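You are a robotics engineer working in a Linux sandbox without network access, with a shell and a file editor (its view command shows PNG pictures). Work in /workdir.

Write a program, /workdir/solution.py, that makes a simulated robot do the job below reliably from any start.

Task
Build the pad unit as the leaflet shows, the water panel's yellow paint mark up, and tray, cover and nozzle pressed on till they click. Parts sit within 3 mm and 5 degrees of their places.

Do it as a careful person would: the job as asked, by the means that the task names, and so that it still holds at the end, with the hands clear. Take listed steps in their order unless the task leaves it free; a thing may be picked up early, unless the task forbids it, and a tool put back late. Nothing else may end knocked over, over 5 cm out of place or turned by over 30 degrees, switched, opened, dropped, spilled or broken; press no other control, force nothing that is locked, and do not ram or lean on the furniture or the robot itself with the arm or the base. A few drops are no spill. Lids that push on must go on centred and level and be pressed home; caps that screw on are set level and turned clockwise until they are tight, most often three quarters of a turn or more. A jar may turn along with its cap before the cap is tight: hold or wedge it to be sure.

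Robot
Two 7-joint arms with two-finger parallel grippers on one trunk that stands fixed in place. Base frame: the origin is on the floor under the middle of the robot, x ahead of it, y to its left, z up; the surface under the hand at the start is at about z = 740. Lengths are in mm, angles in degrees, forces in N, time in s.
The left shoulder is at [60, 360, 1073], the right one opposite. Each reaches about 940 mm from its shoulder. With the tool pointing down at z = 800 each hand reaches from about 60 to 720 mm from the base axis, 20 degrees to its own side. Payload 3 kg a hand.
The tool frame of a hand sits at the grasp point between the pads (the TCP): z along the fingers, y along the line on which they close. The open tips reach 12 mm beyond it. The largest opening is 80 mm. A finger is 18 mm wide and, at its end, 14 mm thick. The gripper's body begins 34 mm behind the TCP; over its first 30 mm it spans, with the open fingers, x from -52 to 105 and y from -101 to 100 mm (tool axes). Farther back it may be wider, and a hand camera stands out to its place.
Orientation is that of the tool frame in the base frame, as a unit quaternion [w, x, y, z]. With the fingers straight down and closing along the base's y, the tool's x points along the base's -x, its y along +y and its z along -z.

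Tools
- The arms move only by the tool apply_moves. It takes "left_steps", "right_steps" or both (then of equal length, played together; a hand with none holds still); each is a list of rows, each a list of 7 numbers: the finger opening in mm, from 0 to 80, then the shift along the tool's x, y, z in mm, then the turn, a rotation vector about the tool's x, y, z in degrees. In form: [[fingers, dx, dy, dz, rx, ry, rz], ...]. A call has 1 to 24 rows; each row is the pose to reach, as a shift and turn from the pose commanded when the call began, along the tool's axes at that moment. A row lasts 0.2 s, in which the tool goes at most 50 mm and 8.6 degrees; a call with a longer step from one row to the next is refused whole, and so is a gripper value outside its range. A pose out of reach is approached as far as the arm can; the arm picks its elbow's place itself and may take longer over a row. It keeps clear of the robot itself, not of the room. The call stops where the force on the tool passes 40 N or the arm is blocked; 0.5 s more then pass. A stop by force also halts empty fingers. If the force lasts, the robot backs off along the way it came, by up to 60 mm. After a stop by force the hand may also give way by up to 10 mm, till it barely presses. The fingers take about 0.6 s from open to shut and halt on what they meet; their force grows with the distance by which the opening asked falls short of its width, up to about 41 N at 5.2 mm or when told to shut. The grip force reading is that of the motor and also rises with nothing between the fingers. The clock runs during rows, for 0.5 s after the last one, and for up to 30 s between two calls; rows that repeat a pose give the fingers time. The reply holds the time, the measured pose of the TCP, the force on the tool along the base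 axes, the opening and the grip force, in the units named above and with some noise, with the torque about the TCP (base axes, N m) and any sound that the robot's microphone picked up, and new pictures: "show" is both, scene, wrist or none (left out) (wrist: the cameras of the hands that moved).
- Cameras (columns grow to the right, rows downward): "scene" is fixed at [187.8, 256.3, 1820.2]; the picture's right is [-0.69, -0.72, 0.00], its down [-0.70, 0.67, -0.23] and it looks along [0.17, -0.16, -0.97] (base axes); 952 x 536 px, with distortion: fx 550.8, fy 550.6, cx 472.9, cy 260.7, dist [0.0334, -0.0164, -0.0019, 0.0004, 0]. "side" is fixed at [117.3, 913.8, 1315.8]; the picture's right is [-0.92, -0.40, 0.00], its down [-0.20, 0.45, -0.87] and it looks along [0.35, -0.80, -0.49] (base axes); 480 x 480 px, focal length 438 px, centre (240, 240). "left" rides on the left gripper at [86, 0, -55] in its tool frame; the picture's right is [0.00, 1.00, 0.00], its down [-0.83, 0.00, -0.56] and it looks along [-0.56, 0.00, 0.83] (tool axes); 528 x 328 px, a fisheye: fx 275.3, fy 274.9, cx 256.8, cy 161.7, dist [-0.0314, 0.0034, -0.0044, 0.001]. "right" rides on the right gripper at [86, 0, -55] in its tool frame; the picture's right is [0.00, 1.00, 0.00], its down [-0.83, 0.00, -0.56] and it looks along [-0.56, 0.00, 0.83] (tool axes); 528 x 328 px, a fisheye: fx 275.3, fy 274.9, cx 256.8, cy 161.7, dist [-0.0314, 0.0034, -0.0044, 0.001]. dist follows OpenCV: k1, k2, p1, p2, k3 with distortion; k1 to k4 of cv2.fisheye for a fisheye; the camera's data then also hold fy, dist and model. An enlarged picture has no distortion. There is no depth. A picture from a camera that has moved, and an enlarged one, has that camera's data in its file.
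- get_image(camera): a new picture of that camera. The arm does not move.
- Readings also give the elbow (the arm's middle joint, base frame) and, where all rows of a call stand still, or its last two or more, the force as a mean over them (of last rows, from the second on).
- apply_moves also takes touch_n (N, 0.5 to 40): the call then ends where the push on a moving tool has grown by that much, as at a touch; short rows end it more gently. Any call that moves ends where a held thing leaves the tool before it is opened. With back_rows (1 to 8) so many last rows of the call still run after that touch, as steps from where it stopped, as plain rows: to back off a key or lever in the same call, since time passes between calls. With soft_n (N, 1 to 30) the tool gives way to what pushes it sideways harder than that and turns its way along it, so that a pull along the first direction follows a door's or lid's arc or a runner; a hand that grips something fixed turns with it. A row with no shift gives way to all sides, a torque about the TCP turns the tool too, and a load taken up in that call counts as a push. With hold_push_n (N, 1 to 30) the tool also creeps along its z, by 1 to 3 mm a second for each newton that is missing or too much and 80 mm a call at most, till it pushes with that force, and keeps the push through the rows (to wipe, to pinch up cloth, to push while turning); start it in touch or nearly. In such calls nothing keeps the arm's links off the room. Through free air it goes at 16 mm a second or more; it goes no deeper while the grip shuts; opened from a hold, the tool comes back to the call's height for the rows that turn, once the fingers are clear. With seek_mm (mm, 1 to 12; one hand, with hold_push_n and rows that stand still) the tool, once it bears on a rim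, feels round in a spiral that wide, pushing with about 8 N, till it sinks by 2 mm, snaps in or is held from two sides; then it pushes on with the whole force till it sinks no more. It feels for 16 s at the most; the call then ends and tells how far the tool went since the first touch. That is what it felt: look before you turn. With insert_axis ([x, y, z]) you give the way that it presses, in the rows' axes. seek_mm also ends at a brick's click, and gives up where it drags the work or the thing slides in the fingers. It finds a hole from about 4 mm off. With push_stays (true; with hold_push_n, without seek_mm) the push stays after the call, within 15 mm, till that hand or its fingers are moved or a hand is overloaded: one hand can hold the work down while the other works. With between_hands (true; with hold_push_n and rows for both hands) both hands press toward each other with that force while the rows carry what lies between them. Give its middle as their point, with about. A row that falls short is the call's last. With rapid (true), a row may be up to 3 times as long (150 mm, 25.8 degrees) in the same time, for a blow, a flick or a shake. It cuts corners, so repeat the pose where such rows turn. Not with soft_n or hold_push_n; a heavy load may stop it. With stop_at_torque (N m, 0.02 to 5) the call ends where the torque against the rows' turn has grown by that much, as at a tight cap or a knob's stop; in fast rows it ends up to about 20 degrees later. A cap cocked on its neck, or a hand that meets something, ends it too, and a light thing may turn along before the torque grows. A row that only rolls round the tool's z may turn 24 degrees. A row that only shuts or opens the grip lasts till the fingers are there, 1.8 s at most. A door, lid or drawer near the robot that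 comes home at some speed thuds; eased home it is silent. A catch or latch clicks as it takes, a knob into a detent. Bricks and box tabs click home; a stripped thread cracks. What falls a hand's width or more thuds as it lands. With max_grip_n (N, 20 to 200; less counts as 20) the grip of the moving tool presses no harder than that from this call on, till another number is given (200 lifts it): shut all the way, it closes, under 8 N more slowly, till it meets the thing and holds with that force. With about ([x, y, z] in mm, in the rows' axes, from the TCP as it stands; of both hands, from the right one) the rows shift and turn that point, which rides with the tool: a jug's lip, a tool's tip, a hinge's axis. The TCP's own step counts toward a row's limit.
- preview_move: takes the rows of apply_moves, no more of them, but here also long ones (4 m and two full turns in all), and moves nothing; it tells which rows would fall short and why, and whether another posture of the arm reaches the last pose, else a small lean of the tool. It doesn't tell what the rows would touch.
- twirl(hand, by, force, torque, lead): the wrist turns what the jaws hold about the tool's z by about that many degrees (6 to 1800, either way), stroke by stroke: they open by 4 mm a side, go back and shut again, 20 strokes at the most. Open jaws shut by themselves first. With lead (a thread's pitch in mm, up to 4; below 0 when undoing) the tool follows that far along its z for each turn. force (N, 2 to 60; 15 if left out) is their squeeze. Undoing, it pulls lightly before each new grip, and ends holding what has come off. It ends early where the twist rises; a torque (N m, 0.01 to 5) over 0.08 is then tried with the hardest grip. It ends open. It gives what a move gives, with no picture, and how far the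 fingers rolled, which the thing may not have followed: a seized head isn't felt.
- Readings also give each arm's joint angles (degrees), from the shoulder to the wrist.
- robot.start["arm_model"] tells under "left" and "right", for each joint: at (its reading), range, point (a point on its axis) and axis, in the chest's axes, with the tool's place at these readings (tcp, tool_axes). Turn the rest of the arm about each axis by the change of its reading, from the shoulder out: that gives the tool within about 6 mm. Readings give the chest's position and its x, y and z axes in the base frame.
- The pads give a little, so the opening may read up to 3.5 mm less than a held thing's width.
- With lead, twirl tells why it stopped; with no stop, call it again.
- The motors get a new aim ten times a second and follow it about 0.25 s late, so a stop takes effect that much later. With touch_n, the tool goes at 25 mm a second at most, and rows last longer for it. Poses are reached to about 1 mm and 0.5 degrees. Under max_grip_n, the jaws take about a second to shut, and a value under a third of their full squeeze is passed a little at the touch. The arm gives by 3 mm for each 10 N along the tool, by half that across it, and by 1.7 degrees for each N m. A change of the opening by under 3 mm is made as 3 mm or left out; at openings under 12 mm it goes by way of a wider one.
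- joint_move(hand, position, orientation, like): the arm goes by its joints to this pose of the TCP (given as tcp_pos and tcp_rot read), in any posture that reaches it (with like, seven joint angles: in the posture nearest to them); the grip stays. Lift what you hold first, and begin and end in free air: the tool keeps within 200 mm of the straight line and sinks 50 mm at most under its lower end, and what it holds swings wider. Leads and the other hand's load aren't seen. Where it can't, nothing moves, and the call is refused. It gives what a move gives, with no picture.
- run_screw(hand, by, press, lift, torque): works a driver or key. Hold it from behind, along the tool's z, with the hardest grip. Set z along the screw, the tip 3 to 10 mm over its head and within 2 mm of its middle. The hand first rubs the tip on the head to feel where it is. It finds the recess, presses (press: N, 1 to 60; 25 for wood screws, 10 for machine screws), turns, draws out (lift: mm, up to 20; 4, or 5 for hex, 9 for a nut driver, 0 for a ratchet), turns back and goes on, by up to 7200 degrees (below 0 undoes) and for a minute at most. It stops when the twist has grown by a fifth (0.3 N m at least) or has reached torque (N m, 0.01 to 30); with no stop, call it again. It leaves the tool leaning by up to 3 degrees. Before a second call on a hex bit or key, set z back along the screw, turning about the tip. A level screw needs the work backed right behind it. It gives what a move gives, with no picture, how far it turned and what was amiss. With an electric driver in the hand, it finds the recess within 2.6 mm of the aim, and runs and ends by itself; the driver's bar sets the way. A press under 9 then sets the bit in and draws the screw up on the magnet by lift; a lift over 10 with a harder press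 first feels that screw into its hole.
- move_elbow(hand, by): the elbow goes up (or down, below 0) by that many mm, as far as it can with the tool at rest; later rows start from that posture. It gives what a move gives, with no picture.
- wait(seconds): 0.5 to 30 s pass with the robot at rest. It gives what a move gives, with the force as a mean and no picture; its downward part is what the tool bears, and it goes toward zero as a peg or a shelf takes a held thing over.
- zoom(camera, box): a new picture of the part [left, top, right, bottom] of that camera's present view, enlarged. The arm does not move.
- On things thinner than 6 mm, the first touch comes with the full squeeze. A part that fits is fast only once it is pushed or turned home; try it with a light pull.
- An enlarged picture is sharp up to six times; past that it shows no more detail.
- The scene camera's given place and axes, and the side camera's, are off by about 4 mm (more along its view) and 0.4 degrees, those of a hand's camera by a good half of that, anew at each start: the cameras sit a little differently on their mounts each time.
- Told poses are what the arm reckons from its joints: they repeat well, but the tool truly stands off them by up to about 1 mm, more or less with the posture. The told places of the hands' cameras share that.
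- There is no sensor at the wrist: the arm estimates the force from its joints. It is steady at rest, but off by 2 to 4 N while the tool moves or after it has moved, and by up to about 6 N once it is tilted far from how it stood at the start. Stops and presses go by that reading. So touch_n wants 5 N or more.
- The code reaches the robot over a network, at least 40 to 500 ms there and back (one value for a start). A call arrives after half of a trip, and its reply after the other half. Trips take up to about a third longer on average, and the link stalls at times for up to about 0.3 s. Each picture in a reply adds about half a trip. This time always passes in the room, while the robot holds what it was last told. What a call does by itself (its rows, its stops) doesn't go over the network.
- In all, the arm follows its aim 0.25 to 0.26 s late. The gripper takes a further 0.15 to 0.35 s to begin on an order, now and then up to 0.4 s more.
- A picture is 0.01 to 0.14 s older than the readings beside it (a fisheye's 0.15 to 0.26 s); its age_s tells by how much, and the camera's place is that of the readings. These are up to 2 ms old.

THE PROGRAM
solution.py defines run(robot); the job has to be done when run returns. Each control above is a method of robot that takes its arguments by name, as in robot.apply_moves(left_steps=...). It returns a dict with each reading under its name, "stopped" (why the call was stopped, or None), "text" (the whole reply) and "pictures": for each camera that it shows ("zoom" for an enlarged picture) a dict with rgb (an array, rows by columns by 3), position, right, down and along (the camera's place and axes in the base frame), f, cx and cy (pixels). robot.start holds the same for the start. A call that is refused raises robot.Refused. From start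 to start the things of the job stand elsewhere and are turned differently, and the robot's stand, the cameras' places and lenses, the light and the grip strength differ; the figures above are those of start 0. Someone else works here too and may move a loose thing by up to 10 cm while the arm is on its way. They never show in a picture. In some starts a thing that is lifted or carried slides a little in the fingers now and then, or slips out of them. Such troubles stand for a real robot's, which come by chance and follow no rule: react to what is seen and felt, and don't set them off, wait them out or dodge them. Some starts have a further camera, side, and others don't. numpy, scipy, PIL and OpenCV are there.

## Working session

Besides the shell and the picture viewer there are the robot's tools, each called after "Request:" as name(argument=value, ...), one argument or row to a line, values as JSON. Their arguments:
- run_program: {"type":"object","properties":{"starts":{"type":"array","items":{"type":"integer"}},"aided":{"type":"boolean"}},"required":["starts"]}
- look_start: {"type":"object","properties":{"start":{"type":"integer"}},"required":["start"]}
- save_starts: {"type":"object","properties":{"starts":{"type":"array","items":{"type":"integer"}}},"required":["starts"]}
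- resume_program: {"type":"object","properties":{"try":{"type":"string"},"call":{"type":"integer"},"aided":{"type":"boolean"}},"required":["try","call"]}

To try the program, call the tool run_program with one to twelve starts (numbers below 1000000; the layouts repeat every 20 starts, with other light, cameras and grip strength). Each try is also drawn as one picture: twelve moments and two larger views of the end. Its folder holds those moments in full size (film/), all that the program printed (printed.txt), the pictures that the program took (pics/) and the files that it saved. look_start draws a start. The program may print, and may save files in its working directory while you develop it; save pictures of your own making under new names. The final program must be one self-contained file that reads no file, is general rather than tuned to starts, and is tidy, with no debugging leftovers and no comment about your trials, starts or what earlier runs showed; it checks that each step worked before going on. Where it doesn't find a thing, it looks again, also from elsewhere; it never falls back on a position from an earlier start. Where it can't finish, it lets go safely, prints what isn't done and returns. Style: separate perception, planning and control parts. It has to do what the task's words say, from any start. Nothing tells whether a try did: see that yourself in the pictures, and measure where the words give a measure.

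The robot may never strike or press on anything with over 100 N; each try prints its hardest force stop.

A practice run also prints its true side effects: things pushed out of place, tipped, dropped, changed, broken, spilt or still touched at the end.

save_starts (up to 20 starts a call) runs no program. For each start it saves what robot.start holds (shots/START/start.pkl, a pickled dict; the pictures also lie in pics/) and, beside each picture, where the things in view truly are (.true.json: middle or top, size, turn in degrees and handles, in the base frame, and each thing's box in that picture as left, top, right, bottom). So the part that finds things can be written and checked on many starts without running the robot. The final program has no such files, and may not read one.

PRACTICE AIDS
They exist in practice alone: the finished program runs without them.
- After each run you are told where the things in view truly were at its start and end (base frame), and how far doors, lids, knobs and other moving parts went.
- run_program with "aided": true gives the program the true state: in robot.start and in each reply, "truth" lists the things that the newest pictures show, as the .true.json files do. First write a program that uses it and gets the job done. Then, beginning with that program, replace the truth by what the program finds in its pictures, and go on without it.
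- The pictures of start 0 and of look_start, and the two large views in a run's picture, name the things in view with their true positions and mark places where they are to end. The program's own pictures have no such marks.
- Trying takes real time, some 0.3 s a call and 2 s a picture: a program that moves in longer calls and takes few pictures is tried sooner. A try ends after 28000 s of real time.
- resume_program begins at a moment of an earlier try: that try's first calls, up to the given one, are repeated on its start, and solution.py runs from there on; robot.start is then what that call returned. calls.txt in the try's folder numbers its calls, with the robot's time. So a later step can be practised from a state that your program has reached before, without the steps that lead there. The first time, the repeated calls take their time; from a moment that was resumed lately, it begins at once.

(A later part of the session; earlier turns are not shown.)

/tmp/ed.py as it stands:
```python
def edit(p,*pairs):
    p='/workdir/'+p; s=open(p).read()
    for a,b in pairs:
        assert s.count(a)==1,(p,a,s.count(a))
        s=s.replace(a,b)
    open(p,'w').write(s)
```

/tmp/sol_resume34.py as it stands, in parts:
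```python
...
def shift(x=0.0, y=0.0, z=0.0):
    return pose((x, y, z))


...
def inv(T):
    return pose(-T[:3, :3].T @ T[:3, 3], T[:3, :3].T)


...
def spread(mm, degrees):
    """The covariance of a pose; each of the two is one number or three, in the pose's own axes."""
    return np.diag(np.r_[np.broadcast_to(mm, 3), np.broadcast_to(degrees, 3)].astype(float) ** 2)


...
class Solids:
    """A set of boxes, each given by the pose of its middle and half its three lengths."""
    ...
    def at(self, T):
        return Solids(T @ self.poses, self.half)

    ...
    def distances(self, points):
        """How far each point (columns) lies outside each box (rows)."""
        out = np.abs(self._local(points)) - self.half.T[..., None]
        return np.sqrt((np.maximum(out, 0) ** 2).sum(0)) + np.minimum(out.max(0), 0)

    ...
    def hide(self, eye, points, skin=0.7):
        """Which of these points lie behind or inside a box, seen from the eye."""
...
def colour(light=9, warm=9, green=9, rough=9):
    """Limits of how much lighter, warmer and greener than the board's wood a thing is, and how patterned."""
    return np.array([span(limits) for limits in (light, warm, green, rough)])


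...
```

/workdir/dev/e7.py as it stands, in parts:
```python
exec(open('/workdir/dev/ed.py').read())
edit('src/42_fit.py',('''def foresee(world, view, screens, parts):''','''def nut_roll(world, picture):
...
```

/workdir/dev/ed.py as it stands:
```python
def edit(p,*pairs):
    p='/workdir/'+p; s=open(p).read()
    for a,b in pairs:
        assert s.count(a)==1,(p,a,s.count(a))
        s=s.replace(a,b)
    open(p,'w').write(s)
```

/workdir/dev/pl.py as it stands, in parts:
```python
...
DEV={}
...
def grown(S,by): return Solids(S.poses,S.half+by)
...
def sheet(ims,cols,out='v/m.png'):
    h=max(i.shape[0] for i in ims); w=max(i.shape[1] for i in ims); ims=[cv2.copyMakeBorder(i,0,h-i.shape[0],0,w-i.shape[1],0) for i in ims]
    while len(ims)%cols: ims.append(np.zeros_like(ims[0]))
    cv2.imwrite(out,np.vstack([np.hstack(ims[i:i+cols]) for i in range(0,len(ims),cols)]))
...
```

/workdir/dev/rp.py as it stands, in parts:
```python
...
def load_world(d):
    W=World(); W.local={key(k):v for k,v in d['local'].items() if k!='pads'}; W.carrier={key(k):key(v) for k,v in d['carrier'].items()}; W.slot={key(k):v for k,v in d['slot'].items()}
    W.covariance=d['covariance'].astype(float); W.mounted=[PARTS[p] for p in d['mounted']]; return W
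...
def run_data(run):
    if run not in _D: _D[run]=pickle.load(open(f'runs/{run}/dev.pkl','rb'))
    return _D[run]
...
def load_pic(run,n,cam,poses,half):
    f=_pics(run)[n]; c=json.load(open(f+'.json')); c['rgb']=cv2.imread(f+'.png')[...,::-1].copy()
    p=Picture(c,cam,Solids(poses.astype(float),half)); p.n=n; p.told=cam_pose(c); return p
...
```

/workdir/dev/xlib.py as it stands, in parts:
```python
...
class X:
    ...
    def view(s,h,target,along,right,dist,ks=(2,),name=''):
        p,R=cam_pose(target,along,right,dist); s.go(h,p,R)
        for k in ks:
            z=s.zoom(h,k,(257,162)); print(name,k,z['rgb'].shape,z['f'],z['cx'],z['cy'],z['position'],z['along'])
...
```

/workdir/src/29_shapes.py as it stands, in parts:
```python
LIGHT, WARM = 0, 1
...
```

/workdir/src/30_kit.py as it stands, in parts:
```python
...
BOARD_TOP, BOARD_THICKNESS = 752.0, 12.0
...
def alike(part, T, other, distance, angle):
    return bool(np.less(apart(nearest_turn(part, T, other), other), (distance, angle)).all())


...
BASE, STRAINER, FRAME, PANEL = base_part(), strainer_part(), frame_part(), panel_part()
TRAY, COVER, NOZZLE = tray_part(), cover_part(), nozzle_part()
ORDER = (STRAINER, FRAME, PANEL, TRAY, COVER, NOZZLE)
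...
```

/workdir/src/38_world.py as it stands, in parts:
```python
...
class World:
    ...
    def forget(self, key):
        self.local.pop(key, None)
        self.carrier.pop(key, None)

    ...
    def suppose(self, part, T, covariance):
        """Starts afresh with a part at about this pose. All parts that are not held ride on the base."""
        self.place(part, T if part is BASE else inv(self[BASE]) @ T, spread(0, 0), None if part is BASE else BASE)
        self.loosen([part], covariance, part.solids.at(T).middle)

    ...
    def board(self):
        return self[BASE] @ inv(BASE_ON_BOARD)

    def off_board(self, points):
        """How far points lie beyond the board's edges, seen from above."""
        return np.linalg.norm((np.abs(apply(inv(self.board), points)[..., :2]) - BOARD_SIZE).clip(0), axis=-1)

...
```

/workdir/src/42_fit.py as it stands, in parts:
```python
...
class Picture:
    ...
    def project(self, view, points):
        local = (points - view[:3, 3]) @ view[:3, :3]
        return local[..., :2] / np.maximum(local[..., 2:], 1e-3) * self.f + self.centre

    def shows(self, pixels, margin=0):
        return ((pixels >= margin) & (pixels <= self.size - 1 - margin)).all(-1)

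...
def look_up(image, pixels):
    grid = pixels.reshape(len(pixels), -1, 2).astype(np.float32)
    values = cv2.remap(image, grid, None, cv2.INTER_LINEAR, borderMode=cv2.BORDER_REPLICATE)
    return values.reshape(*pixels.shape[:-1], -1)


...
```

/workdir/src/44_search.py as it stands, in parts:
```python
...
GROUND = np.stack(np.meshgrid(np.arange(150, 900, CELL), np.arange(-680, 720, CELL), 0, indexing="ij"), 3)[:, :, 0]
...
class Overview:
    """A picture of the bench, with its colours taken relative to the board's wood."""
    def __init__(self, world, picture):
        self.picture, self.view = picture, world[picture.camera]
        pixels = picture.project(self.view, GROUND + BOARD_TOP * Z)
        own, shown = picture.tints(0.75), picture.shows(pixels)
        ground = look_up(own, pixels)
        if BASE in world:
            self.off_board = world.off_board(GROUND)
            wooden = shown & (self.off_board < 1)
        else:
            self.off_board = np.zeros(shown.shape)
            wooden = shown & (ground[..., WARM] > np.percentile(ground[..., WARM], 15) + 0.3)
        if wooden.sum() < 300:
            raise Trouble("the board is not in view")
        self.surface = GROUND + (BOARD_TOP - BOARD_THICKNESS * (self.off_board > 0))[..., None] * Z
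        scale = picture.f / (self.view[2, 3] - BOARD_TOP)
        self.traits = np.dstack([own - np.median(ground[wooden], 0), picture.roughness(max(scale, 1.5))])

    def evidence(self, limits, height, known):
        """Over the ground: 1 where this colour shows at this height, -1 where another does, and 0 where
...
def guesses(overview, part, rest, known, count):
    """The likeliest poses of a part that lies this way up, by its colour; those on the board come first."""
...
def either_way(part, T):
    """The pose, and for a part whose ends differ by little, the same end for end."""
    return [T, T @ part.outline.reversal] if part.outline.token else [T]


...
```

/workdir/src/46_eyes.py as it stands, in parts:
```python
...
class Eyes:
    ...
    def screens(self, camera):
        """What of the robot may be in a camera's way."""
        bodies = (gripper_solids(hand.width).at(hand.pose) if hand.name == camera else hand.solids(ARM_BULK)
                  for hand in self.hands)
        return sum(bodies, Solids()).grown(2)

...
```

```bash
cd /workdir; sed -n 16,104p src/29_shapes.py; cat src/28_outline.py | sed -n 1,69p
```

```text
def base_outline():
    post = (box(36, (110, 145.3), (5, 45)) + box(36, (137, 145.3), (45, 101))
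            + box((29.7, 36), (122, 145.3), (45, 101)).mirrored(X)
            + box(36, (142, 145.3), (101, 105)) + box((33.5, 36), (122, 145.3), (101, 105)).mirrored(X))
    pan = box(49, 157, (0, 6)) + box((47.2, 50), 156, (0, 35)).mirrored(X) + box(46, (157.2, 160), (0, 35)).mirrored(Y)
    along = (chain((35.9, 145.4, 35), (35.9, 145.4, 104.6), (35.8, 122, 104.6), (35.8, 122, 45.2), (35.7, 110, 45.2),
                   (35.7, 110, 6))
             + chain((29.7, 137, 45), (29.7, 122, 45), (29.7, 122, 100.5), (29.7, 137, 100.5), (29.7, 137, 45))
             + [straight((x, 0, z), (x, 148, z)) for x, z in ((49.7, 35.1), (47.2, 35), (50, 2.2))])
    across = [straight((-x, y, z), (x, y, z)) for x, y, z in (
        (36, 145.4, 104.7), (29.7, 137.1, 99.8), (29.7, 137.3, 45.3), (36, 110, 45), (36, 110, 6), (38, 159.8, 35))]
    drain = [circle(23.7, 15), circle(19.7, 13.8), circle(10.8, 6)]
    return Outline(pan + post.mirrored(Y), mirrored(along, X, Y) + mirrored(across, Y) + drain)


def strainer_outline():
    rings = [circle(18.8, 23.4), circle(15.6, 23.8), circle(18.1, 0.4)]
    return Outline(cylinder(18.6, (0, 24)), rings, [barrel(18.6, 2, 22.5, 19.1)], colour(warm=(-9, -0.83)))


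def frame_outline():
    web = box((0, 26.4), 1.1, (-1, 289.3)).at(shift(y=135.1) @ turn(Z, -12.4))
    leg = web + box((26, 28.5), (122, 134.3), (-1, 285.5)) + box((24.3, 26), (122, 124), (0, 230))
    trough = box((23.5, 25.8), 122, (-1, 22)) + box((25.8, 28.4), 122, (1, 13))
    ribs = box(23.5, (38.4, 41.2), (0, 16.7)) + box(23.5, (93.3, 96), (0, 16.7))
    floor = box(24, 129, (-1, 1)) + box(19, 70, (-3.5, 0)) + box(19, 35, (-6, 0)) + cylinder(7.7, (-19.7, 0))
    body = leg.mirrored(X, Y) + trough.mirrored(X) + ribs.mirrored(Y) + floor
    flange = np.array([(24.3, 122, 0), (26, 122, 0), (27.4, 122.2, 0), (28.3, 123.5, 0), (28.6, 127, 0), (28.5, 131, 0),
                       (28.1, 133, 0), (26.7, 134.5, 0), (26, 134.4, 0)])
    bars = [bar(flange, 230 * Z), bar(flange[1:] + 240 * Z, 45.5 * Z),
            bar([(26, 122, 285.4), (28.4, 122, 285.4), (27.2, 122, 275)], 12 * Y),
            bar([(0, 134, 289.3), (0, 136.1, 289.3), (0, 135, 280)], (25.5, -5.6, 0)),
            bar([(23.5, 0, 22), (25.8, 0, 21.8), (28.6, 0, 11), (28.7, 0, 4), (28, 0, 1), (26.5, 0, -0.8), (21, 0, -1)],
                121.5 * Y)]
    rims = [straight((-22, y, 16.7), (22, y, 16.7)) for y in (38.4, 41.2, 93.3, 96)]
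    ridges = [straight((0, y, 0), (0, y, 289), 30) for y in (133.9, 136.2)]
    ends = chain((26.5, 123, -0.9), (26.5, 134, -0.9)) + chain((18.4, 100, -1.5), (18.4, 8, -7.8))
    return Outline(body, mirrored(ends, X, Y) + mirrored(rims + ridges, Y) + [circle(8.1, -19.6, count=6)],
                   mirrored(bars, X, Y) + [barrel(8.1, -19.3, -8)], BLACK, tone=-1)


def panel_outline():
    x, y, z = 20.5, 126.5, 123
    edges = (mirrored([straight((x, y, -z), (x, y, z), 36)], X, Y)
             + mirrored([straight((x, -y, z), (x, y, z), 36)], X, Z)
             + mirrored([straight((-x, y, z), (x, y, z), 45)], Y, Z))
    return Outline(box(x, y, z), edges, (), colour(warm=(-0.6, -0.18), rough=(0.45, 9)), ragged=True,
                   token=([straight((side, -45, z - 5), (side, 45, z - 5), 99)[0] for side in (-x, 0, x)], WARM),
                   reversal=turn(Y, 180), reversible=True)


def tray_outline():
    tubes = np.arange(-2.5, 3) * 37.7
    body = (box((20.5, 22), 126.6, (-38.5, 0)).mirrored(X) + box((20.5, 22), 120.3, (-50, -38)).mirrored(X)
            + box(20.5, (125.2, 126.6), (-27, 0)).mirrored(Y) + box(20.5, 125.5, (-26.8, -24.8))
            + box((-35, -22), 112, (-1.8, 0)) + box((22, 35), (3.5, 112), (-1.8, 0)).mirrored(Y)
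            + box(16.3, (126.6, 131), (-2.6, -0.8)).mirrored(Y))
    body = sum((box(7, (y - 7, y + 7), (-25, -15.5)) for y in tubes), body)
    corner = (chain((22, 112, -0.3), (22, 126.6, -0.3), (22.5, 126.8, -38.5), (22.5, 120.2, -38.5),
                    (22.7, 120.2, -49.7), (22.7, 0, -49.7))
              + chain((20.6, 0, -0.2), (20.6, 125, -0.2)) + chain((20.5, 0, -24.8), (20.5, 125, -24.8)))
    end = [straight((-x, y, z), (x, y, z)) for x, y, z in ((20.5, 125.3, -24.9), (20.5, 125.4, -0.4), (22, 126.8, -27))]
    lips = [bar([(35.05, 4, -0.6), (34.6, 4, 0), (35, 4, -1.6), (28, 4, -0.9)], 108 * Y),
            bar([(22, 112.1, -0.3), (22, 112.1, -1.6), (22, 100, -0.9)], 13 * X)]
    tab = bar([(-16.3, 131, -0.9), (-16.3, 131, -2.5), (-16.3, 128.5, -1.7)], 32.6 * X)
    notch = mirrored([straight((23, 3.3, -0.3), (35, 3.3, -0.3))], Y)
    edges = mirrored(corner, X, Y) + mirrored(end, Y) + notch + [circle(8.5, -24.7, y, 6) for y in tubes]
    return Outline(body, edges, mirrored(lips, X, Y) + mirrored([tab], Y), BLACK, tone=-1,
                   token=([straight((x, -9, 0), (x, 9, 0))[0] for x in (27, 29, 31)], LIGHT),
                   reversal=turn(Z, 180), reversible=True)


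def cover_outline():
    body = box(23, 126.6, (-20, -16.9)) + box((18, 20), 110, (-27, -20)).mirrored(X) + cylinder(13.7, (-17, -2.6))
    plate = (mirrored([bar([(22.95, -122, -16.9), (22.95, -122, -19.4), (15, -122, -18.2)], 244 * Y)], X)
             + mirrored([bar([(-18, 126.6, -16.9), (-18, 126.6, -19.4), (-18, 118, -18.2)], 36 * X)], Y))
    rings = [circle(13.75, -1), circle(7.3, -0.6), circle(5.75, -2, count=8), circle(14.1, -16.9)]
    return Outline(body, rings, plate + [barrel(13.95, -16.5, -1.5, 13.75)], colour((0.3, 9), (-0.7, -0.25)), tone=1)


def nozzle_outline():
    body = cylinder(5.5, (-16, 0)) + cylinder(10.8, (0, 12)) + cylinder(8.5, (12, 26)) + cylinder(7.3, (26, 30))
    rings = [circle(radius, z, count=6) for radius, z in ((4.3, -15.9), (10.3, 0), (10.5, 12), (8.2, 25.8), (7.15, 30))]
    nut = bar([11.5 * direction(angle) + 0.8 * Z for angle in range(30, 360, 60)], 10.4 * Z)
    return Outline(body, rings, [barrel(5.4, -14.5, -0.5), nut, barrel(8.4, 12.5, 25.5), barrel(7.3, 26.5, 29.5)],
                   colour(warm=(0.1, 9), green=(0.075, 9)), token=([straight((0, 0, 18), (0, 0, 31))[0]], WARM),
                   reversal=shift(z=14) @ turn(X, 180))


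# ==================================================================================================
# Outlines: the edges by which a thing is known in a picture, cut into short pieces
# ==================================================================================================

PIECE_POINTS = 12
ALONG_PIECE = np.linspace(0.05, 0.95, PIECE_POINTS)


def straight(a, b, longest=18.0):
    """A straight edge, as an array by piece, point and coordinate."""
    a, b = np.array(a, float), np.array(b, float)
    count = int(np.ceil(np.linalg.norm(b - a) / longest))
    return a + (b - a) * ((np.arange(count)[:, None] + ALONG_PIECE) / count)[..., None]


def chain(*corners):
    return [straight(a, b) for a, b in zip(corners, corners[1:])]


def circle(radius, z, y=0.0, count=10):
    angle = 2 * np.pi * (np.arange(count)[:, None] + ALONG_PIECE) / count
    return np.stack([radius * np.cos(angle), y + radius * np.sin(angle), z + 0 * angle], 2)


def mirrored(edges, *normals):
    for normal in normals:
        edges = edges + [edge * (1 - 2 * normal) for edge in edges]
    return edges


def bar(section, along):
    """A rounded, convex bar, given by points round one end and the way to the other end."""
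    return np.array([section, np.add(section, along)], float)


def barrel(radius, low, high, top_radius=None):
    return np.array([circle(r, z, count=4).reshape(-1, 3) for r, z in ((radius, low), (top_radius or radius, high))])


def colour(light=9, warm=9, green=9, rough=9):
    """Limits of how much lighter, warmer and greener than the board's wood a thing is, and how patterned."""
    return np.array([span(limits) for limits in (light, warm, green, rough)])


@dataclass
class Outline:
    body: Solids          # what blocks the view
    edges: list
    bars: list = ()       # rounded stretches, whose edges depend on the view
    colour: np.ndarray = None
    tone: int = 0         # whether it is darker (-1) or lighter (1) than what is usually behind it
    ragged: bool = False  # known by its pattern, not by sharp edges
    token: tuple = ()     # lines across what tells its ends apart, and the tint that changes along them
    reversal: np.ndarray = None   # what turns it end for end
    reversible: bool = False      # the same end for end, but for that token

    def pieces(self, eye):
        """All pieces as seen from a point in the thing's own axes, and the edge that each is on."""
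        edges = list(self.edges)
        for first, last in self.bars:
            along = unit((last - first).mean(0))
            across = unit(np.cross(along, first.mean(0) - eye))
            depth = (first - eye) @ np.cross(across, along)
            bearing = (first - eye) @ across / depth.clip(1e-3)
            for n in (bearing.argmin(), bearing.argmax()) if depth.min() > 0 else ():
                edges.append(straight(first[n], last[n], np.clip(np.linalg.norm(last[n] - first[n]) / 3, 6, 18)))
        return np.concatenate(edges), np.repeat(np.arange(len(edges)), [len(edge) for edge in edges])
```

```bash
cd /workdir; export OMP_NUM_THREADS=1; cat > dev/ov.py <<'E'
exec(open('/workdir/dev/rp.py').read())
def load_overview(run):
    D=run_data(run); fits=D['fits']
    k=next(i for i,F in enumerate(fits) if F['tag']=='identify' and F['parts']!=['base'])
    W=load_world(fits[k]['prior'])
    for p in ORDER: W.forget(p)
    n,cam,poses,half=fits[k]['pics'][0]
    pic=load_pic(run,n-1,cam,poses,half)
    reg=next((F for F in fits[k:] if F['tag']=='track'),None)
    return W,pic,load_world(reg['prior']) if reg else None
if __name__=='__main__':
    run=sys.argv[1]; W,pic,T=load_overview(run); O=Overview(W,pic)
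    ev=[O.evidence(PANEL.outline.colour,253*s,Solids()) for s in (.25,.85)]
    k=1.6
    ims=[cv2.resize(pic.rgb[...,::-1],None,fx=1,fy=1)]
    for c,(lo,hi) in ((1,(-1,.2)),(3,(0,1))): ims.append(cv2.applyColorMap(np.uint8(np.clip((O.traits[...,c]-lo)/(hi-lo),0,1)*255),cv2.COLORMAP_JET))
    ims.append(cv2.resize(cv2.cvtColor(np.uint8(127+127*np.vstack(ev)),cv2.COLOR_GRAY2BGR),None,fx=1,fy=1))
    sheet(ims,2)
    print(W.board[:3,3],W['scene'][:3,3],pic.f)
    print([inv(W.board)@g[:,3] for g in guesses(O,PANEL,PANEL.rests[0],Solids(),3)],DEV)
E
python dev/ov.py 046_start156; ls -d runs/*/dev.pkl | sed 's/.*start//; s/\/.*//' | sort -nu | wc -l
```

```text
[434.16 133.87 751.98] [ 206.06  319.74 1829.13] 599.2
[array([-116.21,  -33.42,  126.6 ,    1.  ])] {'match': [0.63]}
106
```

View /workdir/v/m.png

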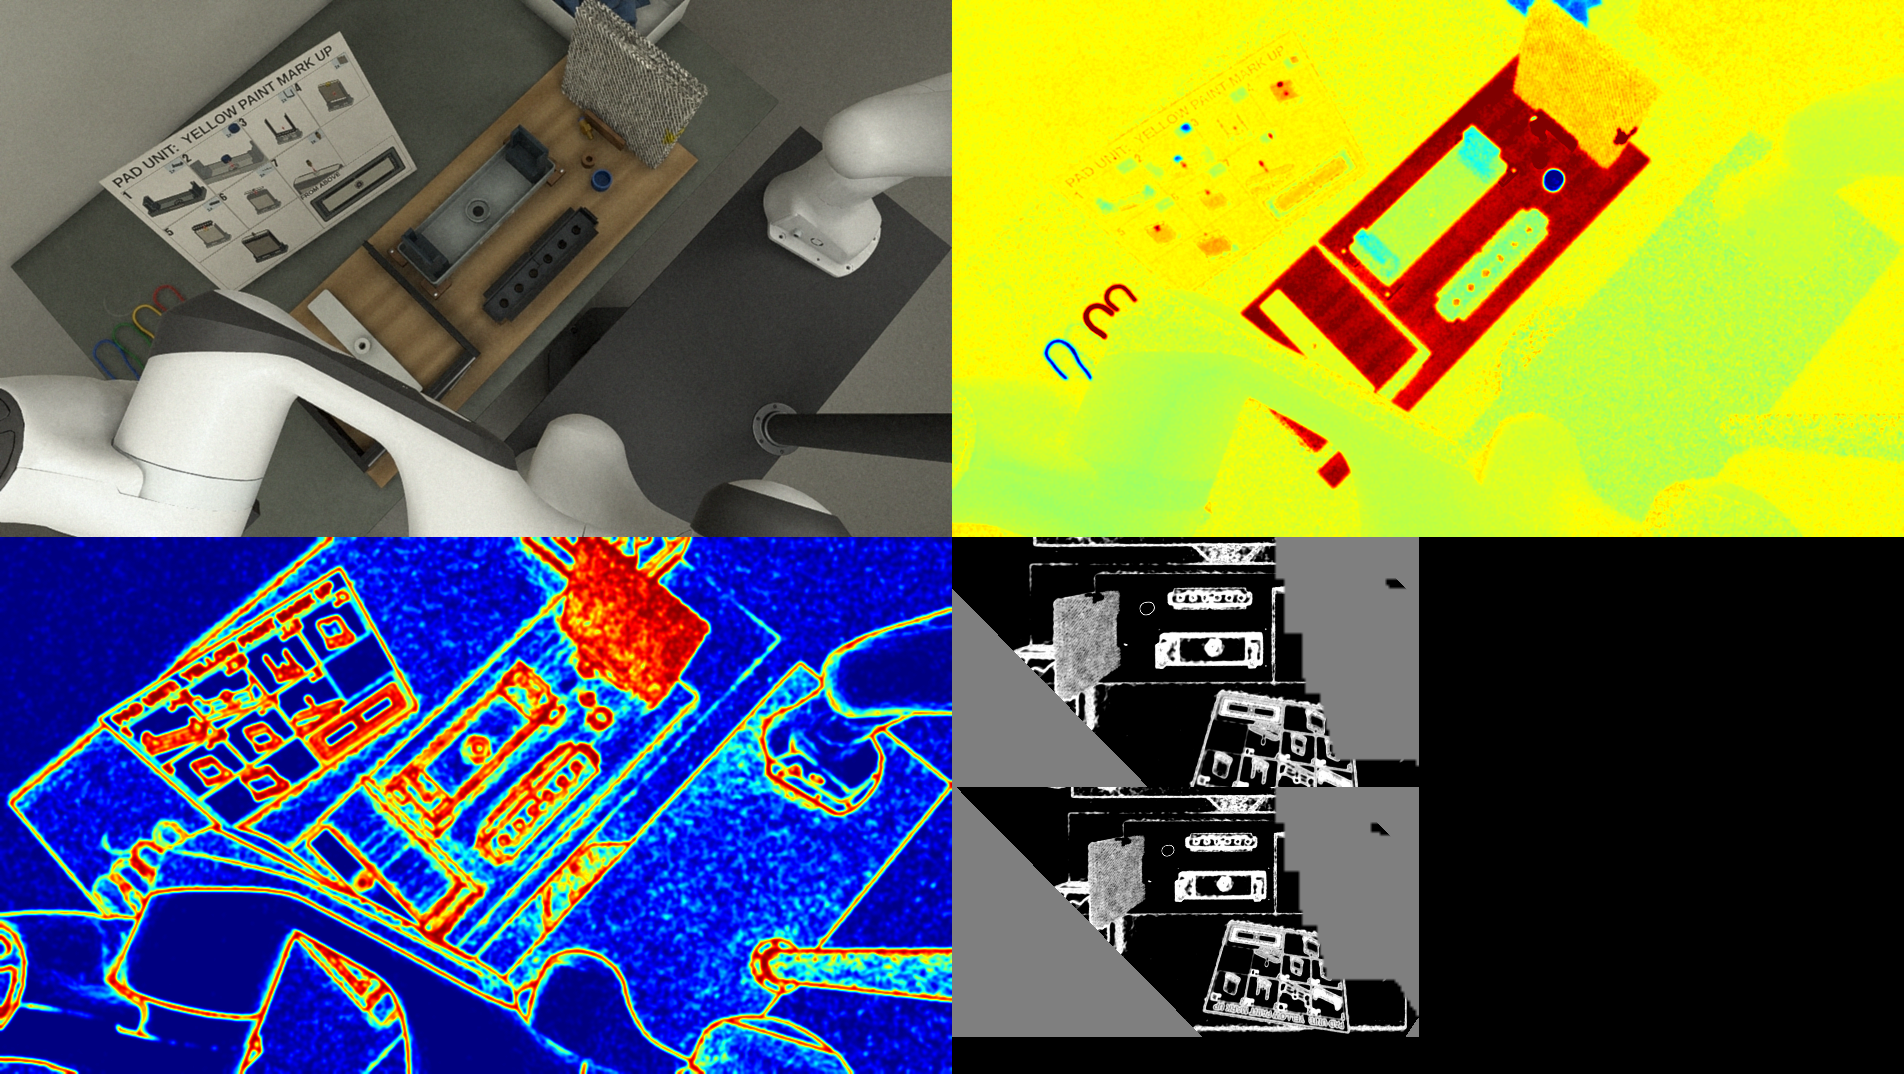

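```bash
cd /workdir; export OMP_NUM_THREADS=1; cat > dev/ov2.py <<'E'
exec(open('/workdir/dev/ov.py').read().split("if __name__")[0])
runs={}
for f in sorted(glob.glob('runs/*/dev.pkl')):
    r=f.split('/')[1]
    if r[:3]>='020': runs[r.split('start')[1]]=r
out=[]
for n,run in runs.items():
    try: W,pic,T=load_overview(run)
    except Exception as e: print(run,'skip',repr(e)[:60]); continue
    if T is None or pic.camera!='scene': continue
    if PANEL not in T or abs((inv(T.board)@T[PANEL])[1,3]+360)>10: T.suppose(PANEL,T.board@shift(0,-360)@PANEL.rests[0],spread(1,1))
    out.append((run,W,pic,T))
rows={p:[] for p in ORDER}; sat=[]
for run,W,pic,T in out:
    O=Overview(W,pic); view=T['scene']
    px=pic.project(view,GROUND+BOARD_TOP*Z); g=look_up(O.traits,px)[pic.shows(px)]
    sat.append(np.percentile(g[:,1],[15,50]))
    for p in ORDER:
        if p not in T: rows[p].append([np.nan]*4); continue
        body=p.outline.body.at(T[p]); c=body.corners; pts=np.random.default_rng(0).uniform(c.min(0),c.max(0),(20000,3)); pts=pts[body.distances(pts).min(0)<0][:600]
        q=pic.project(view,pts); ok=pic.shows(q)&~pic.screens.hide(view[:3,3],pts)
        rows[p].append(np.median(look_up(O.traits,q[ok]),0) if ok.sum()>20 else [np.nan]*4)
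sat=np.array(sat); print(len(out),'neutral',np.percentile(sat[:,1],[0,5,50,95,100]))
for p in ORDER:
    R=np.array(rows[p]); print(p.name,p.outline.colour.tolist()); print(np.nanpercentile(R,[0,5,50,95,100],axis=0).T, 'rel warm',np.nanpercentile(R[:,1]/-sat[:,1],[0,5,50,95,100]))
pickle.dump(([o[0] for o in out],{p.name:rows[p] for p in ORDER},sat),open('/tmp/ov2.pkl','wb'))
E
time python dev/ov2.py 2>&1 | tail -60
```

```text
020_start21 skip KeyError('fits')
020_start22 skip KeyError('fits')
020_start25 skip KeyError('fits')
020_start28 skip KeyError('fits')
020_start29 skip KeyError('fits')
027_start34 skip StopIteration()
040_start90 skip KeyError(9)
91 neutral [-0.4  -0.39 -0.37 -0.35 -0.25]
strainer [[-9.0, 9.0], [-9.0, -0.83], [-9.0, 9.0], [-9.0, 9.0]]
[[-0.63 -0.61 -0.49 -0.36 -0.25]
 [-1.2  -1.18 -1.02 -0.85 -0.78]
 [-0.1  -0.1  -0.09 -0.07 -0.06]
 [ 0.64  0.69  0.83  0.9   0.93]] rel warm [-3.97 -3.19 -2.74 -2.32 -2.1 ]
frame [[-9.0, -0.25], [-0.85, -0.2], [-9.0, 9.0], [-9.0, 9.0]]
[[-0.73 -0.68 -0.61 -0.35 -0.27]
 [-0.42 -0.41 -0.39 -0.31 -0.26]
 [-0.05 -0.04 -0.04 -0.03 -0.02]
 [ 0.46  0.51  0.74  0.88  0.9 ]] rel warm [-1.15 -1.12 -1.06 -0.79 -0.69]
panel [[-9.0, 9.0], [-0.6, -0.18], [-9.0, 9.0], [0.45, 9.0]]
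[[-0.15 -0.07  0.11  0.27  0.32]
 [-0.34 -0.34 -0.3  -0.26 -0.2 ]
 [-0.03 -0.02 -0.02 -0.01 -0.01]
 [ 0.83  0.88  0.94  0.98  0.99]] rel warm [-0.88 -0.86 -0.82 -0.74 -0.71]
tray [[-9.0, -0.25], [-0.85, -0.2], [-9.0, 9.0], [-9.0, 9.0]]
[[-0.74 -0.69 -0.57 -0.38 -0.34]
 [-0.49 -0.46 -0.44 -0.41 -0.33]
 [-0.05 -0.05 -0.04 -0.04 -0.03]
 [ 0.46  0.53  0.7   0.85  0.89]] rel warm [-1.33 -1.21 -1.17 -1.14 -1.13]
cover [[0.3, 9.0], [-0.7, -0.25], [-9.0, 9.0], [-9.0, 9.0]]
[[ 0.57  0.58  0.61  0.65  0.67]
 [-0.42 -0.41 -0.39 -0.37 -0.37]
 [-0.04 -0.03 -0.03 -0.03 -0.03]
 [ 0.05  0.06  0.2   0.33  0.37]] rel warm [-1.1  -1.07 -1.05 -1.03 -1.02]
nozzle [[-9.0, 9.0], [0.1, 9.0], [0.075, 9.0], [-9.0, 9.0]]
[[-0.55 -0.3  -0.19 -0.    0.16]
 [-0.4   0.3   0.4   0.46  0.53]
 [-0.04  0.14  0.17  0.18  0.18]
 [ 0.77  0.8   0.89  0.94  0.97]] rel warm [-1.12  0.8   1.06  1.28  2.11]
real	0m10.432s
user	0m8.781s
sys	0m1.605s
```

```bash
cd /workdir; export OMP_NUM_THREADS=1; cp -r src /tmp/src_bak_ctx13; cat > dev/e8.py <<'E'
exec(open('/workdir/dev/ed.py').read())
edit('src/44_search.py',
('''        ground = look_up(own, pixels)
        if BASE in world:
            self.off_board = world.off_board(GROUND)
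            wooden = shown & (self.off_board < 1)
        else:
            self.off_board = np.zeros(shown.shape)
            wooden = shown & (ground[..., WARM] > np.percentile(ground[..., WARM], 15) + 0.3)
        if wooden.sum() < 300:
''','''        ground = look_up(own, pixels)
        warmth = ground[..., WARM]
        if BASE in world:
            self.off_board = world.off_board(GROUND)
            wooden = shown & (self.off_board < 1)
            wooden &= warmth > np.percentile(warmth[wooden], 85) - 0.15
        else:
            self.off_board = np.zeros(shown.shape)
            wooden = shown & (warmth > np.percentile(warmth, 15) + 0.3)
        if wooden.sum() < 300:
'''))
E
python dev/e8.py; python dev/ov2.py 2>&1 | tail -32
```

```text
040_start90 skip KeyError(9)
91 neutral [-0.43 -0.43 -0.42 -0.4  -0.39]
strainer [[-9.0, 9.0], [-9.0, -0.83], [-9.0, 9.0], [-9.0, 9.0]]
[[-0.65 -0.64 -0.52 -0.38 -0.27]
 [-1.24 -1.22 -1.07 -0.89 -0.82]
 [-0.11 -0.11 -0.1  -0.09 -0.08]
 [ 0.64  0.69  0.83  0.9   0.93]] rel warm [-2.97 -2.88 -2.57 -2.19 -2.  ]
frame [[-9.0, -0.25], [-0.85, -0.2], [-9.0, 9.0], [-9.0, 9.0]]
[[-0.76 -0.7  -0.63 -0.38 -0.32]
 [-0.46 -0.45 -0.44 -0.34 -0.3 ]
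 [-0.06 -0.05 -0.05 -0.04 -0.04]
 [ 0.46  0.51  0.74  0.88  0.9 ]] rel warm [-1.13 -1.1  -1.05 -0.81 -0.72]
panel [[-9.0, 9.0], [-0.6, -0.18], [-9.0, 9.0], [0.45, 9.0]]
[[-0.18 -0.11  0.09  0.25  0.3 ]
 [-0.38 -0.37 -0.35 -0.31 -0.3 ]
 [-0.04 -0.04 -0.03 -0.02 -0.02]
 [ 0.83  0.88  0.94  0.98  0.99]] rel warm [-0.89 -0.88 -0.84 -0.77 -0.74]
tray [[-9.0, -0.25], [-0.85, -0.2], [-9.0, 9.0], [-9.0, 9.0]]
[[-0.76 -0.71 -0.59 -0.4  -0.36]
 [-0.52 -0.5  -0.48 -0.46 -0.45]
 [-0.06 -0.06 -0.06 -0.05 -0.05]
 [ 0.46  0.53  0.7   0.85  0.89]] rel warm [-1.25 -1.18 -1.15 -1.13 -1.12]
cover [[0.3, 9.0], [-0.7, -0.25], [-9.0, 9.0], [-9.0, 9.0]]
[[ 0.55  0.56  0.59  0.62  0.64]
 [-0.45 -0.45 -0.43 -0.42 -0.42]
 [-0.05 -0.05 -0.04 -0.04 -0.04]
 [ 0.05  0.06  0.2   0.33  0.37]] rel warm [-1.09 -1.06 -1.04 -1.03 -1.02]
nozzle [[-9.0, 9.0], [0.1, 9.0], [0.075, 9.0], [-9.0, 9.0]]
[[-0.59 -0.32 -0.21 -0.03  0.13]
 [-0.45  0.25  0.36  0.41  0.44]
 [-0.05  0.13  0.15  0.17  0.17]
 [ 0.77  0.8   0.89  0.94  0.97]] rel warm [-1.1   0.61  0.85  1.    1.07]
```

```bash
cd /workdir; export OMP_NUM_THREADS=1; cat > dev/ov3.py <<'E'
exec(open('/workdir/dev/ov.py').read().split("if __name__")[0])
runs=pickle.load(open('/tmp/ov2.pkl','rb'))[0]
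BY_SIZE = (FRAME, PANEL, COVER, TRAY, STRAINER, NOZZLE)
res={p:[] for p in BY_SIZE}
for run in runs[int(sys.argv[1])::2]:
    W,pic,T=load_overview(run)
    if PANEL not in T or abs((inv(T.board)@T[PANEL])[1,3]+360)>10: T.suppose(PANEL,T.board@shift(0,-360)@PANEL.rests[0],spread(1,1))
    O=Overview(W,pic); M=W.board@inv(T.board); known=BASE.outline.body.at(W[BASE])
    for p in BY_SIZE:
        if p not in T: print(run,p.name,'absent'); continue
        DEV['match']=[]; G=guesses(O,p,p.rests[0],known.grown(3),3); t=M@T[p]
        ok=[any(alike(p,e,t,20,30) for e in either_way(p,g)) for g in G]
        m=DEV['match']; good=m[ok.index(True)] if any(ok) else 0; bad=max([v for v,o in zip(m,ok) if not o],default=0)
        res[p].append((good,bad))
        if good<=bad or good<.45: print(run,p.name,m,ok)
        known=known+p.outline.body.at(t)
for p in BY_SIZE: R=np.array(res[p]); print(p.name,np.percentile(R[:,0],[0,10,50]),np.percentile(R[:,1],[50,90,100]))
E
cat > dev/e9.py <<'E'
exec(open('/workdir/dev/ed.py').read())
edit('src/29_shapes.py',('colour(warm=(-0.6, -0.18), rough=(0.45, 9)), ragged=True,','colour((-0.45, 9), (-0.6, -0.15), rough=(0.45, 9)), ragged=True,'))
E
python dev/e9.py; (python dev/ov3.py 0 > /tmp/a0 2>&1 &  python dev/ov3.py 1 > /tmp/a1 2>&1; wait); cat /tmp/a0 /tmp/a1
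```

```text
021_start24 nozzle [0.54, 0.46, 0.42] [False, True, False]
025_start40 panel [0.79, 0.74, 0.58] [False, True, False]
033_start58 panel [0.76, 0.75, 0.63] [False, True, False]
032_start86 panel [0.72, 0.64, 0.62] [False, True, False]
032_start88 panel [0.84, 0.81, 0.67] [False, False, False]
035_start100 frame absent
035_start100 cover absent
035_start94 panel [0.75, 0.67, 0.64] [False, True, False]
035_start94 nozzle [0.5, 0.43, 0.41] [False, True, False]
038_start102 nozzle [0.75, 0.7, 0.69] [False, False, False]
046_start156 frame absent
046_start156 panel [0.87, 0.75, 0.63] [False, True, False]
046_start156 cover absent
frame [0.7  0.88 1.07] [0.71 0.82 0.86]
panel [0.   0.74 0.88] [0.75 0.83 0.87]
cover [1.17 1.39 1.43] [0.79 0.82 0.84]
tray [0.71 0.96 1.45] [0.66 0.72 0.91]
strainer [0.62 1.44 1.54] [0.37 0.63 0.76]
nozzle [0.   0.88 1.24] [0.84 0.93 0.98]
022_start23 nozzle absent
024_start35 panel [0.88, 0.76, 0.73] [False, False, False]
025_start41 frame [0.41, 0.41, 0.39] [False, False, True]
025_start41 cover absent
028_start59 panel [0.72, 0.69, 0.64] [False, False, False]
030_start67 panel [0.78, 0.7, 0.61] [False, True, True]
030_start69 panel [0.88, 0.8, 0.66] [False, False, False]
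031_start71 tray [1.55, 0.69, 0.64] [False, False, False]
033_start77 panel [0.8, 0.71, 0.71] [False, True, False]
033_start81 panel [0.87, 0.78, 0.66] [False, False, False]
043_start103 frame [0.69, 0.58, 0.45] [False, True, False]
043_start135 nozzle [1.19, 0.86, 0.84] [False, False, False]
frame [0.39 0.96 1.07] [0.76 0.83 0.84]
panel [0.   0.7  0.87] [0.72 0.82 0.88]
cover [0.89 1.42 1.45] [0.81 0.84 0.97]
tray [0.   0.92 1.42] [0.65 0.73 1.55]
strainer [0.77 1.27 1.54] [0.37 0.42 0.61]
nozzle [0.   1.01 1.15] [0.83 0.91 1.19]
```

```bash
cd /workdir; cat src/60_control.py; cat src/00_head.py
```

```text
# ==================================================================================================
# Control
# ==================================================================================================

MAX_ROWS = 24
JOINT_LEG = 50.0
SIDES = {"left": 1, "right": -1}
ARM_ERROR = spread(0.7, 0.06)


class Link:
    """Makes the calls to the robot, keeps its latest readings and tells the world of them."""

    def __init__(self, robot, world):
        self.robot, self.world = robot, world
        self.readings, self.postures = {}, {}
        self.at_rest = True
        self.clicked = False
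        self._take_in(robot.start)

    def call(self, name, **arguments):
        try:
            reply = getattr(self.robot, name)(**arguments)
        except self.robot.Refused as refusal:
            raise Refusal(f"{name} was refused: {refusal}") from refusal
        self.at_rest = name in ("wait", "zoom")
        self.clicked |= any(line.startswith("heard") and ("snap" in line or "click" in line)
                            for line in reply["text"].splitlines())
        self._take_in(reply)
        dev_call(self, name, arguments, reply)  #D
        return reply

    def _take_in(self, reply):
        self.readings.update(reply)
        for side in SIDES:
            w, x, y, z = self.readings[f"{side}_tcp_rot"]
            told = pose(self.readings[f"{side}_tcp_pos"], Rotation.from_quat([x, y, z, w]).as_matrix())
            self.world.local[f"{side} as told"] = told
            posture = np.array(self.readings[f"{side}_joint angles"])
            if side in self.postures:
                kept = np.exp(-np.abs(posture - self.postures[side]).max() / 70)
                self.world.fade(f"{side} tool", kept, pose(), ARM_ERROR)
            else:
                self.world.place(f"{side} tool", pose(), ARM_ERROR, f"{side} as told")
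            self.postures[side] = posture


class Hand:
    """Moves one arm and its gripper, and keeps track of what it holds."""

    def __init__(self, link, world, name):
        self.link, self.world, self.name = link, world, name
        self.side, self.tool = SIDES[name], f"{name} tool"
        self.arm = Arm(link.readings, name)
        self.command, self.opening = self.told, min(self.width, 80.0)
        self.load = self.grasp = self.grip_width = None

    def _reading(self, name):
        return np.array(self.link.readings[f"{self.name}_{name}"], float)

    @property
    def told(self):
        return self.world[f"{self.name} as told"]

    @property
    def pose(self):
        return self.world[self.tool]

    @property
    def aim(self):
        """Where the tool has been sent; friction in the joints keeps it a little off that."""
        return self.command @ self.world.local[self.tool]

    @property
    def held(self):
        """The load's pose in the tool's axes."""
        return self.world.local[self.load]

    @property
    def joints(self):
        return self._reading("joint angles")

    @property
    def width(self):
        return float(self._reading("width"))

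    @property
    def pushing(self):
        return np.linalg.norm(self._reading("wrist_force")) > 15

    def tool_solids(self):
        """The gripper and its load, in the tool's axes."""
        solids = gripper_solids(self.width)
        return solids + self.load.solids.at(self.held) if self.load else solids

    def solids(self, bulk=0.0):
        """The gripper and the arm, the latter thicker by `bulk`, where they are now."""
        balls = [pose(middle) for middle in self.arm.balls(self.joints[None])[0]]
        return gripper_solids(self.width).at(self.pose) + Solids(balls, np.outer(self.arm.RADII, [0.9] * 3) + bulk)

    def _move(self, name, commands, **arguments):
        """Makes a call that goes through these commanded poses. Tells whether a touch ended it."""
        stopped = self.link.call(name, **arguments)["stopped"] or ""
        if stopped:
            passed = [between(a, b, share) for a, b in zip([self.command, *commands], commands)
                      for share in np.linspace(0, 1, 9)]
            commands = [min(passed, key=lambda T: apart(T, self.told)[0])]
        followed = np.less(apart(commands[-1], self.told), (3, 1.5)).all() or (self.pushing and not stopped)
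        self.command = commands[-1] if followed else self.told
        if self.command is not commands[-1]: log('aim reset', self.name, name, np.round(twist(inv(commands[-1]) @ self.told), 1))  #D
        if self.load and ("left the tool" in stopped or self.width < self.grip_width - 5):
            lost = self.load
            self.release()
            raise Slip(lost)
        if stopped and "as much as was asked" not in stopped:
            raise Trouble(f"the {self.name} hand was stopped: {stopped}")
        return bool(stopped)

    def _rows(self, openings, commands, **options):
        rows = [[float(opening), *map(float, twist(inv(self.command) @ T))] for opening, T in zip(openings, commands)]
        return self._move("apply_moves", commands, **{f"{self.name}_steps": rows}, **options)

    def play(self, poses, **options):
        """Goes through these poses, one to a row. Tells whether a touch ended the move."""
        commands = np.array(poses) @ inv(self.world.local[self.tool])
        for first in range(0, len(commands), MAX_ROWS):
            chunk = list(commands[first:first + MAX_ROWS])
            if self._rows([self.opening] * len(chunk), chunk, **options):
                return True
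            distance, angle = apart(self.told, chunk[-1])
            if distance > 15 and self.pushing and options:
                return True
            if distance > 15 or angle > 6:
                raise Trouble(f"the {self.name} hand fell {distance:.0f} mm and {angle:.0f} degrees short")
        return False

    def _leg(self, q):
        """Goes by the joints to a posture. Tells whether the arm has taken it."""
        tool = self.arm.forward(q[None])[0][0]
        x, y, z, w = Rotation.from_matrix(tool[:3, :3]).as_quat().tolist()
        try:
            self._move("joint_move", [tool], hand=self.name, position=tool[:3, 3].tolist(),
                       orientation=[w, x, y, z], like=q.tolist())
        except Refusal:
            return False
        return np.abs(np.diff(self.arm.balls(np.array([q, self.joints])), axis=0)).max() < 30

    def follow(self, route):
        """Goes by the joints from posture to posture, in legs short enough to stay on the way.

        If the robot refuses a leg, or takes another posture than the one asked, this stops and gives the
        middle of that leg."""
        t0 = DEV['t']  #D
        for a, b in zip(route, route[1:]):
            stations = np.linspace(a, b, int(np.abs(a - b).max() / JOINT_LEG) + 2)
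            for last, q in zip(stations, stations[1:]):
                if not self._leg(q):
                    log('diverted', np.round(last), np.round(q), np.round(self.joints))  #D
                    return (last + q) / 2
        log('follow', self.name, len(route), '%.1fs' % (DEV['t'] - t0), np.abs(route[0] - route[-1]).max().round(), 'want', np.round(route[-1]).astype(int), 'off', np.abs(self.joints - route[-1]).max().round(1))  #D
        return None

    def line(self, target, pace=0.3):
        """Goes straight to a pose, gathering and losing speed gently; pace 1 is the fastest."""
        distance, angle = apart(self.aim, target)
        count = int(np.ceil(max(distance / 45, angle / 7.5) / pace)) + 3
        speed = np.minimum(np.minimum(np.arange(1, count + 1), np.arange(count, 0, -1)), 4)
        self.play([between(self.aim, target, share) for share in np.cumsum(speed) / speed.sum()])

    def feel(self, targets, force, step=4.0):
        """Goes straight from target to target until it is pushed back. Tells whether it was."""
        poses = []
        for a, b in zip([self.aim, *targets], targets):
            distance, angle = apart(a, b)
            count = max(int(np.ceil(max(distance, 4 * angle) / step)), 1)
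            poses += [between(a, b, n / count) for n in range(1, count + 1)]
        return self.play(poses, touch_n=force)

    def set_fingers(self, opening):
        if opening == 0 or abs(opening - self.width) > 1.5:
            self.opening = opening
            self._rows([opening] * 3, [self.command] * 3)

    def grip(self, part, grasp):
        """Closes on a part, gently at first, and checks by the width that it is between the pads."""
        openings = [*np.arange(self.width - 4, max(grasp.width + 2, 12), -4.0), 0, 0, 0]
        self.opening = 0
        self._rows(openings, [self.command] * len(openings))
        log('grip', self.name, part.name, self.width, self._reading('grasp_force'), self._reading('wrist_force'))  #D
        if not (grasp.width - 4 if grasp.exact else 1) < self.width < grasp.width + 3:
            width = self.width
            self.set_fingers(grasp.opening)
            raise Trouble(f"the fingers closed to {width:.0f} mm on the {part.name}")
        self.load, self.grasp, self.grip_width = part, grasp, self.width
        self.world.place(part, inv(grasp.tool), spread(0, 0), self.tool)
        self.world.loosen([part], grasp.error, self.pose)

    def release(self):
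        if self.world.carrier[self.load] == self.tool:
            self.world.carry(self.load, BASE)
        self.load = None
        self.set_fingers(self.grasp.opening)


"""Builds the pad unit in the leaflet's order: strainer, frame, water panel, tray, cover, nozzle.

The file holds, in this order: geometry, the models of the kit and the robot, perception,
planning, control, and the steps of the job.
"""

import heapq
import itertools
from contextlib import suppress
from dataclasses import dataclass, field, replace

import cv2
import numpy as np
from scipy import ndimage
from scipy.spatial.transform import Rotation


class Trouble(Exception):
    """Something did not go as it should; the step is begun afresh."""


class Slip(Trouble):
    """A part has slipped out of the fingers."""

    def __init__(self, part):
        super().__init__(f"the {part.name} slipped out of the fingers")
        self.part = part


class Refusal(Trouble):
    """A move cannot be made, and nothing has been touched."""
```

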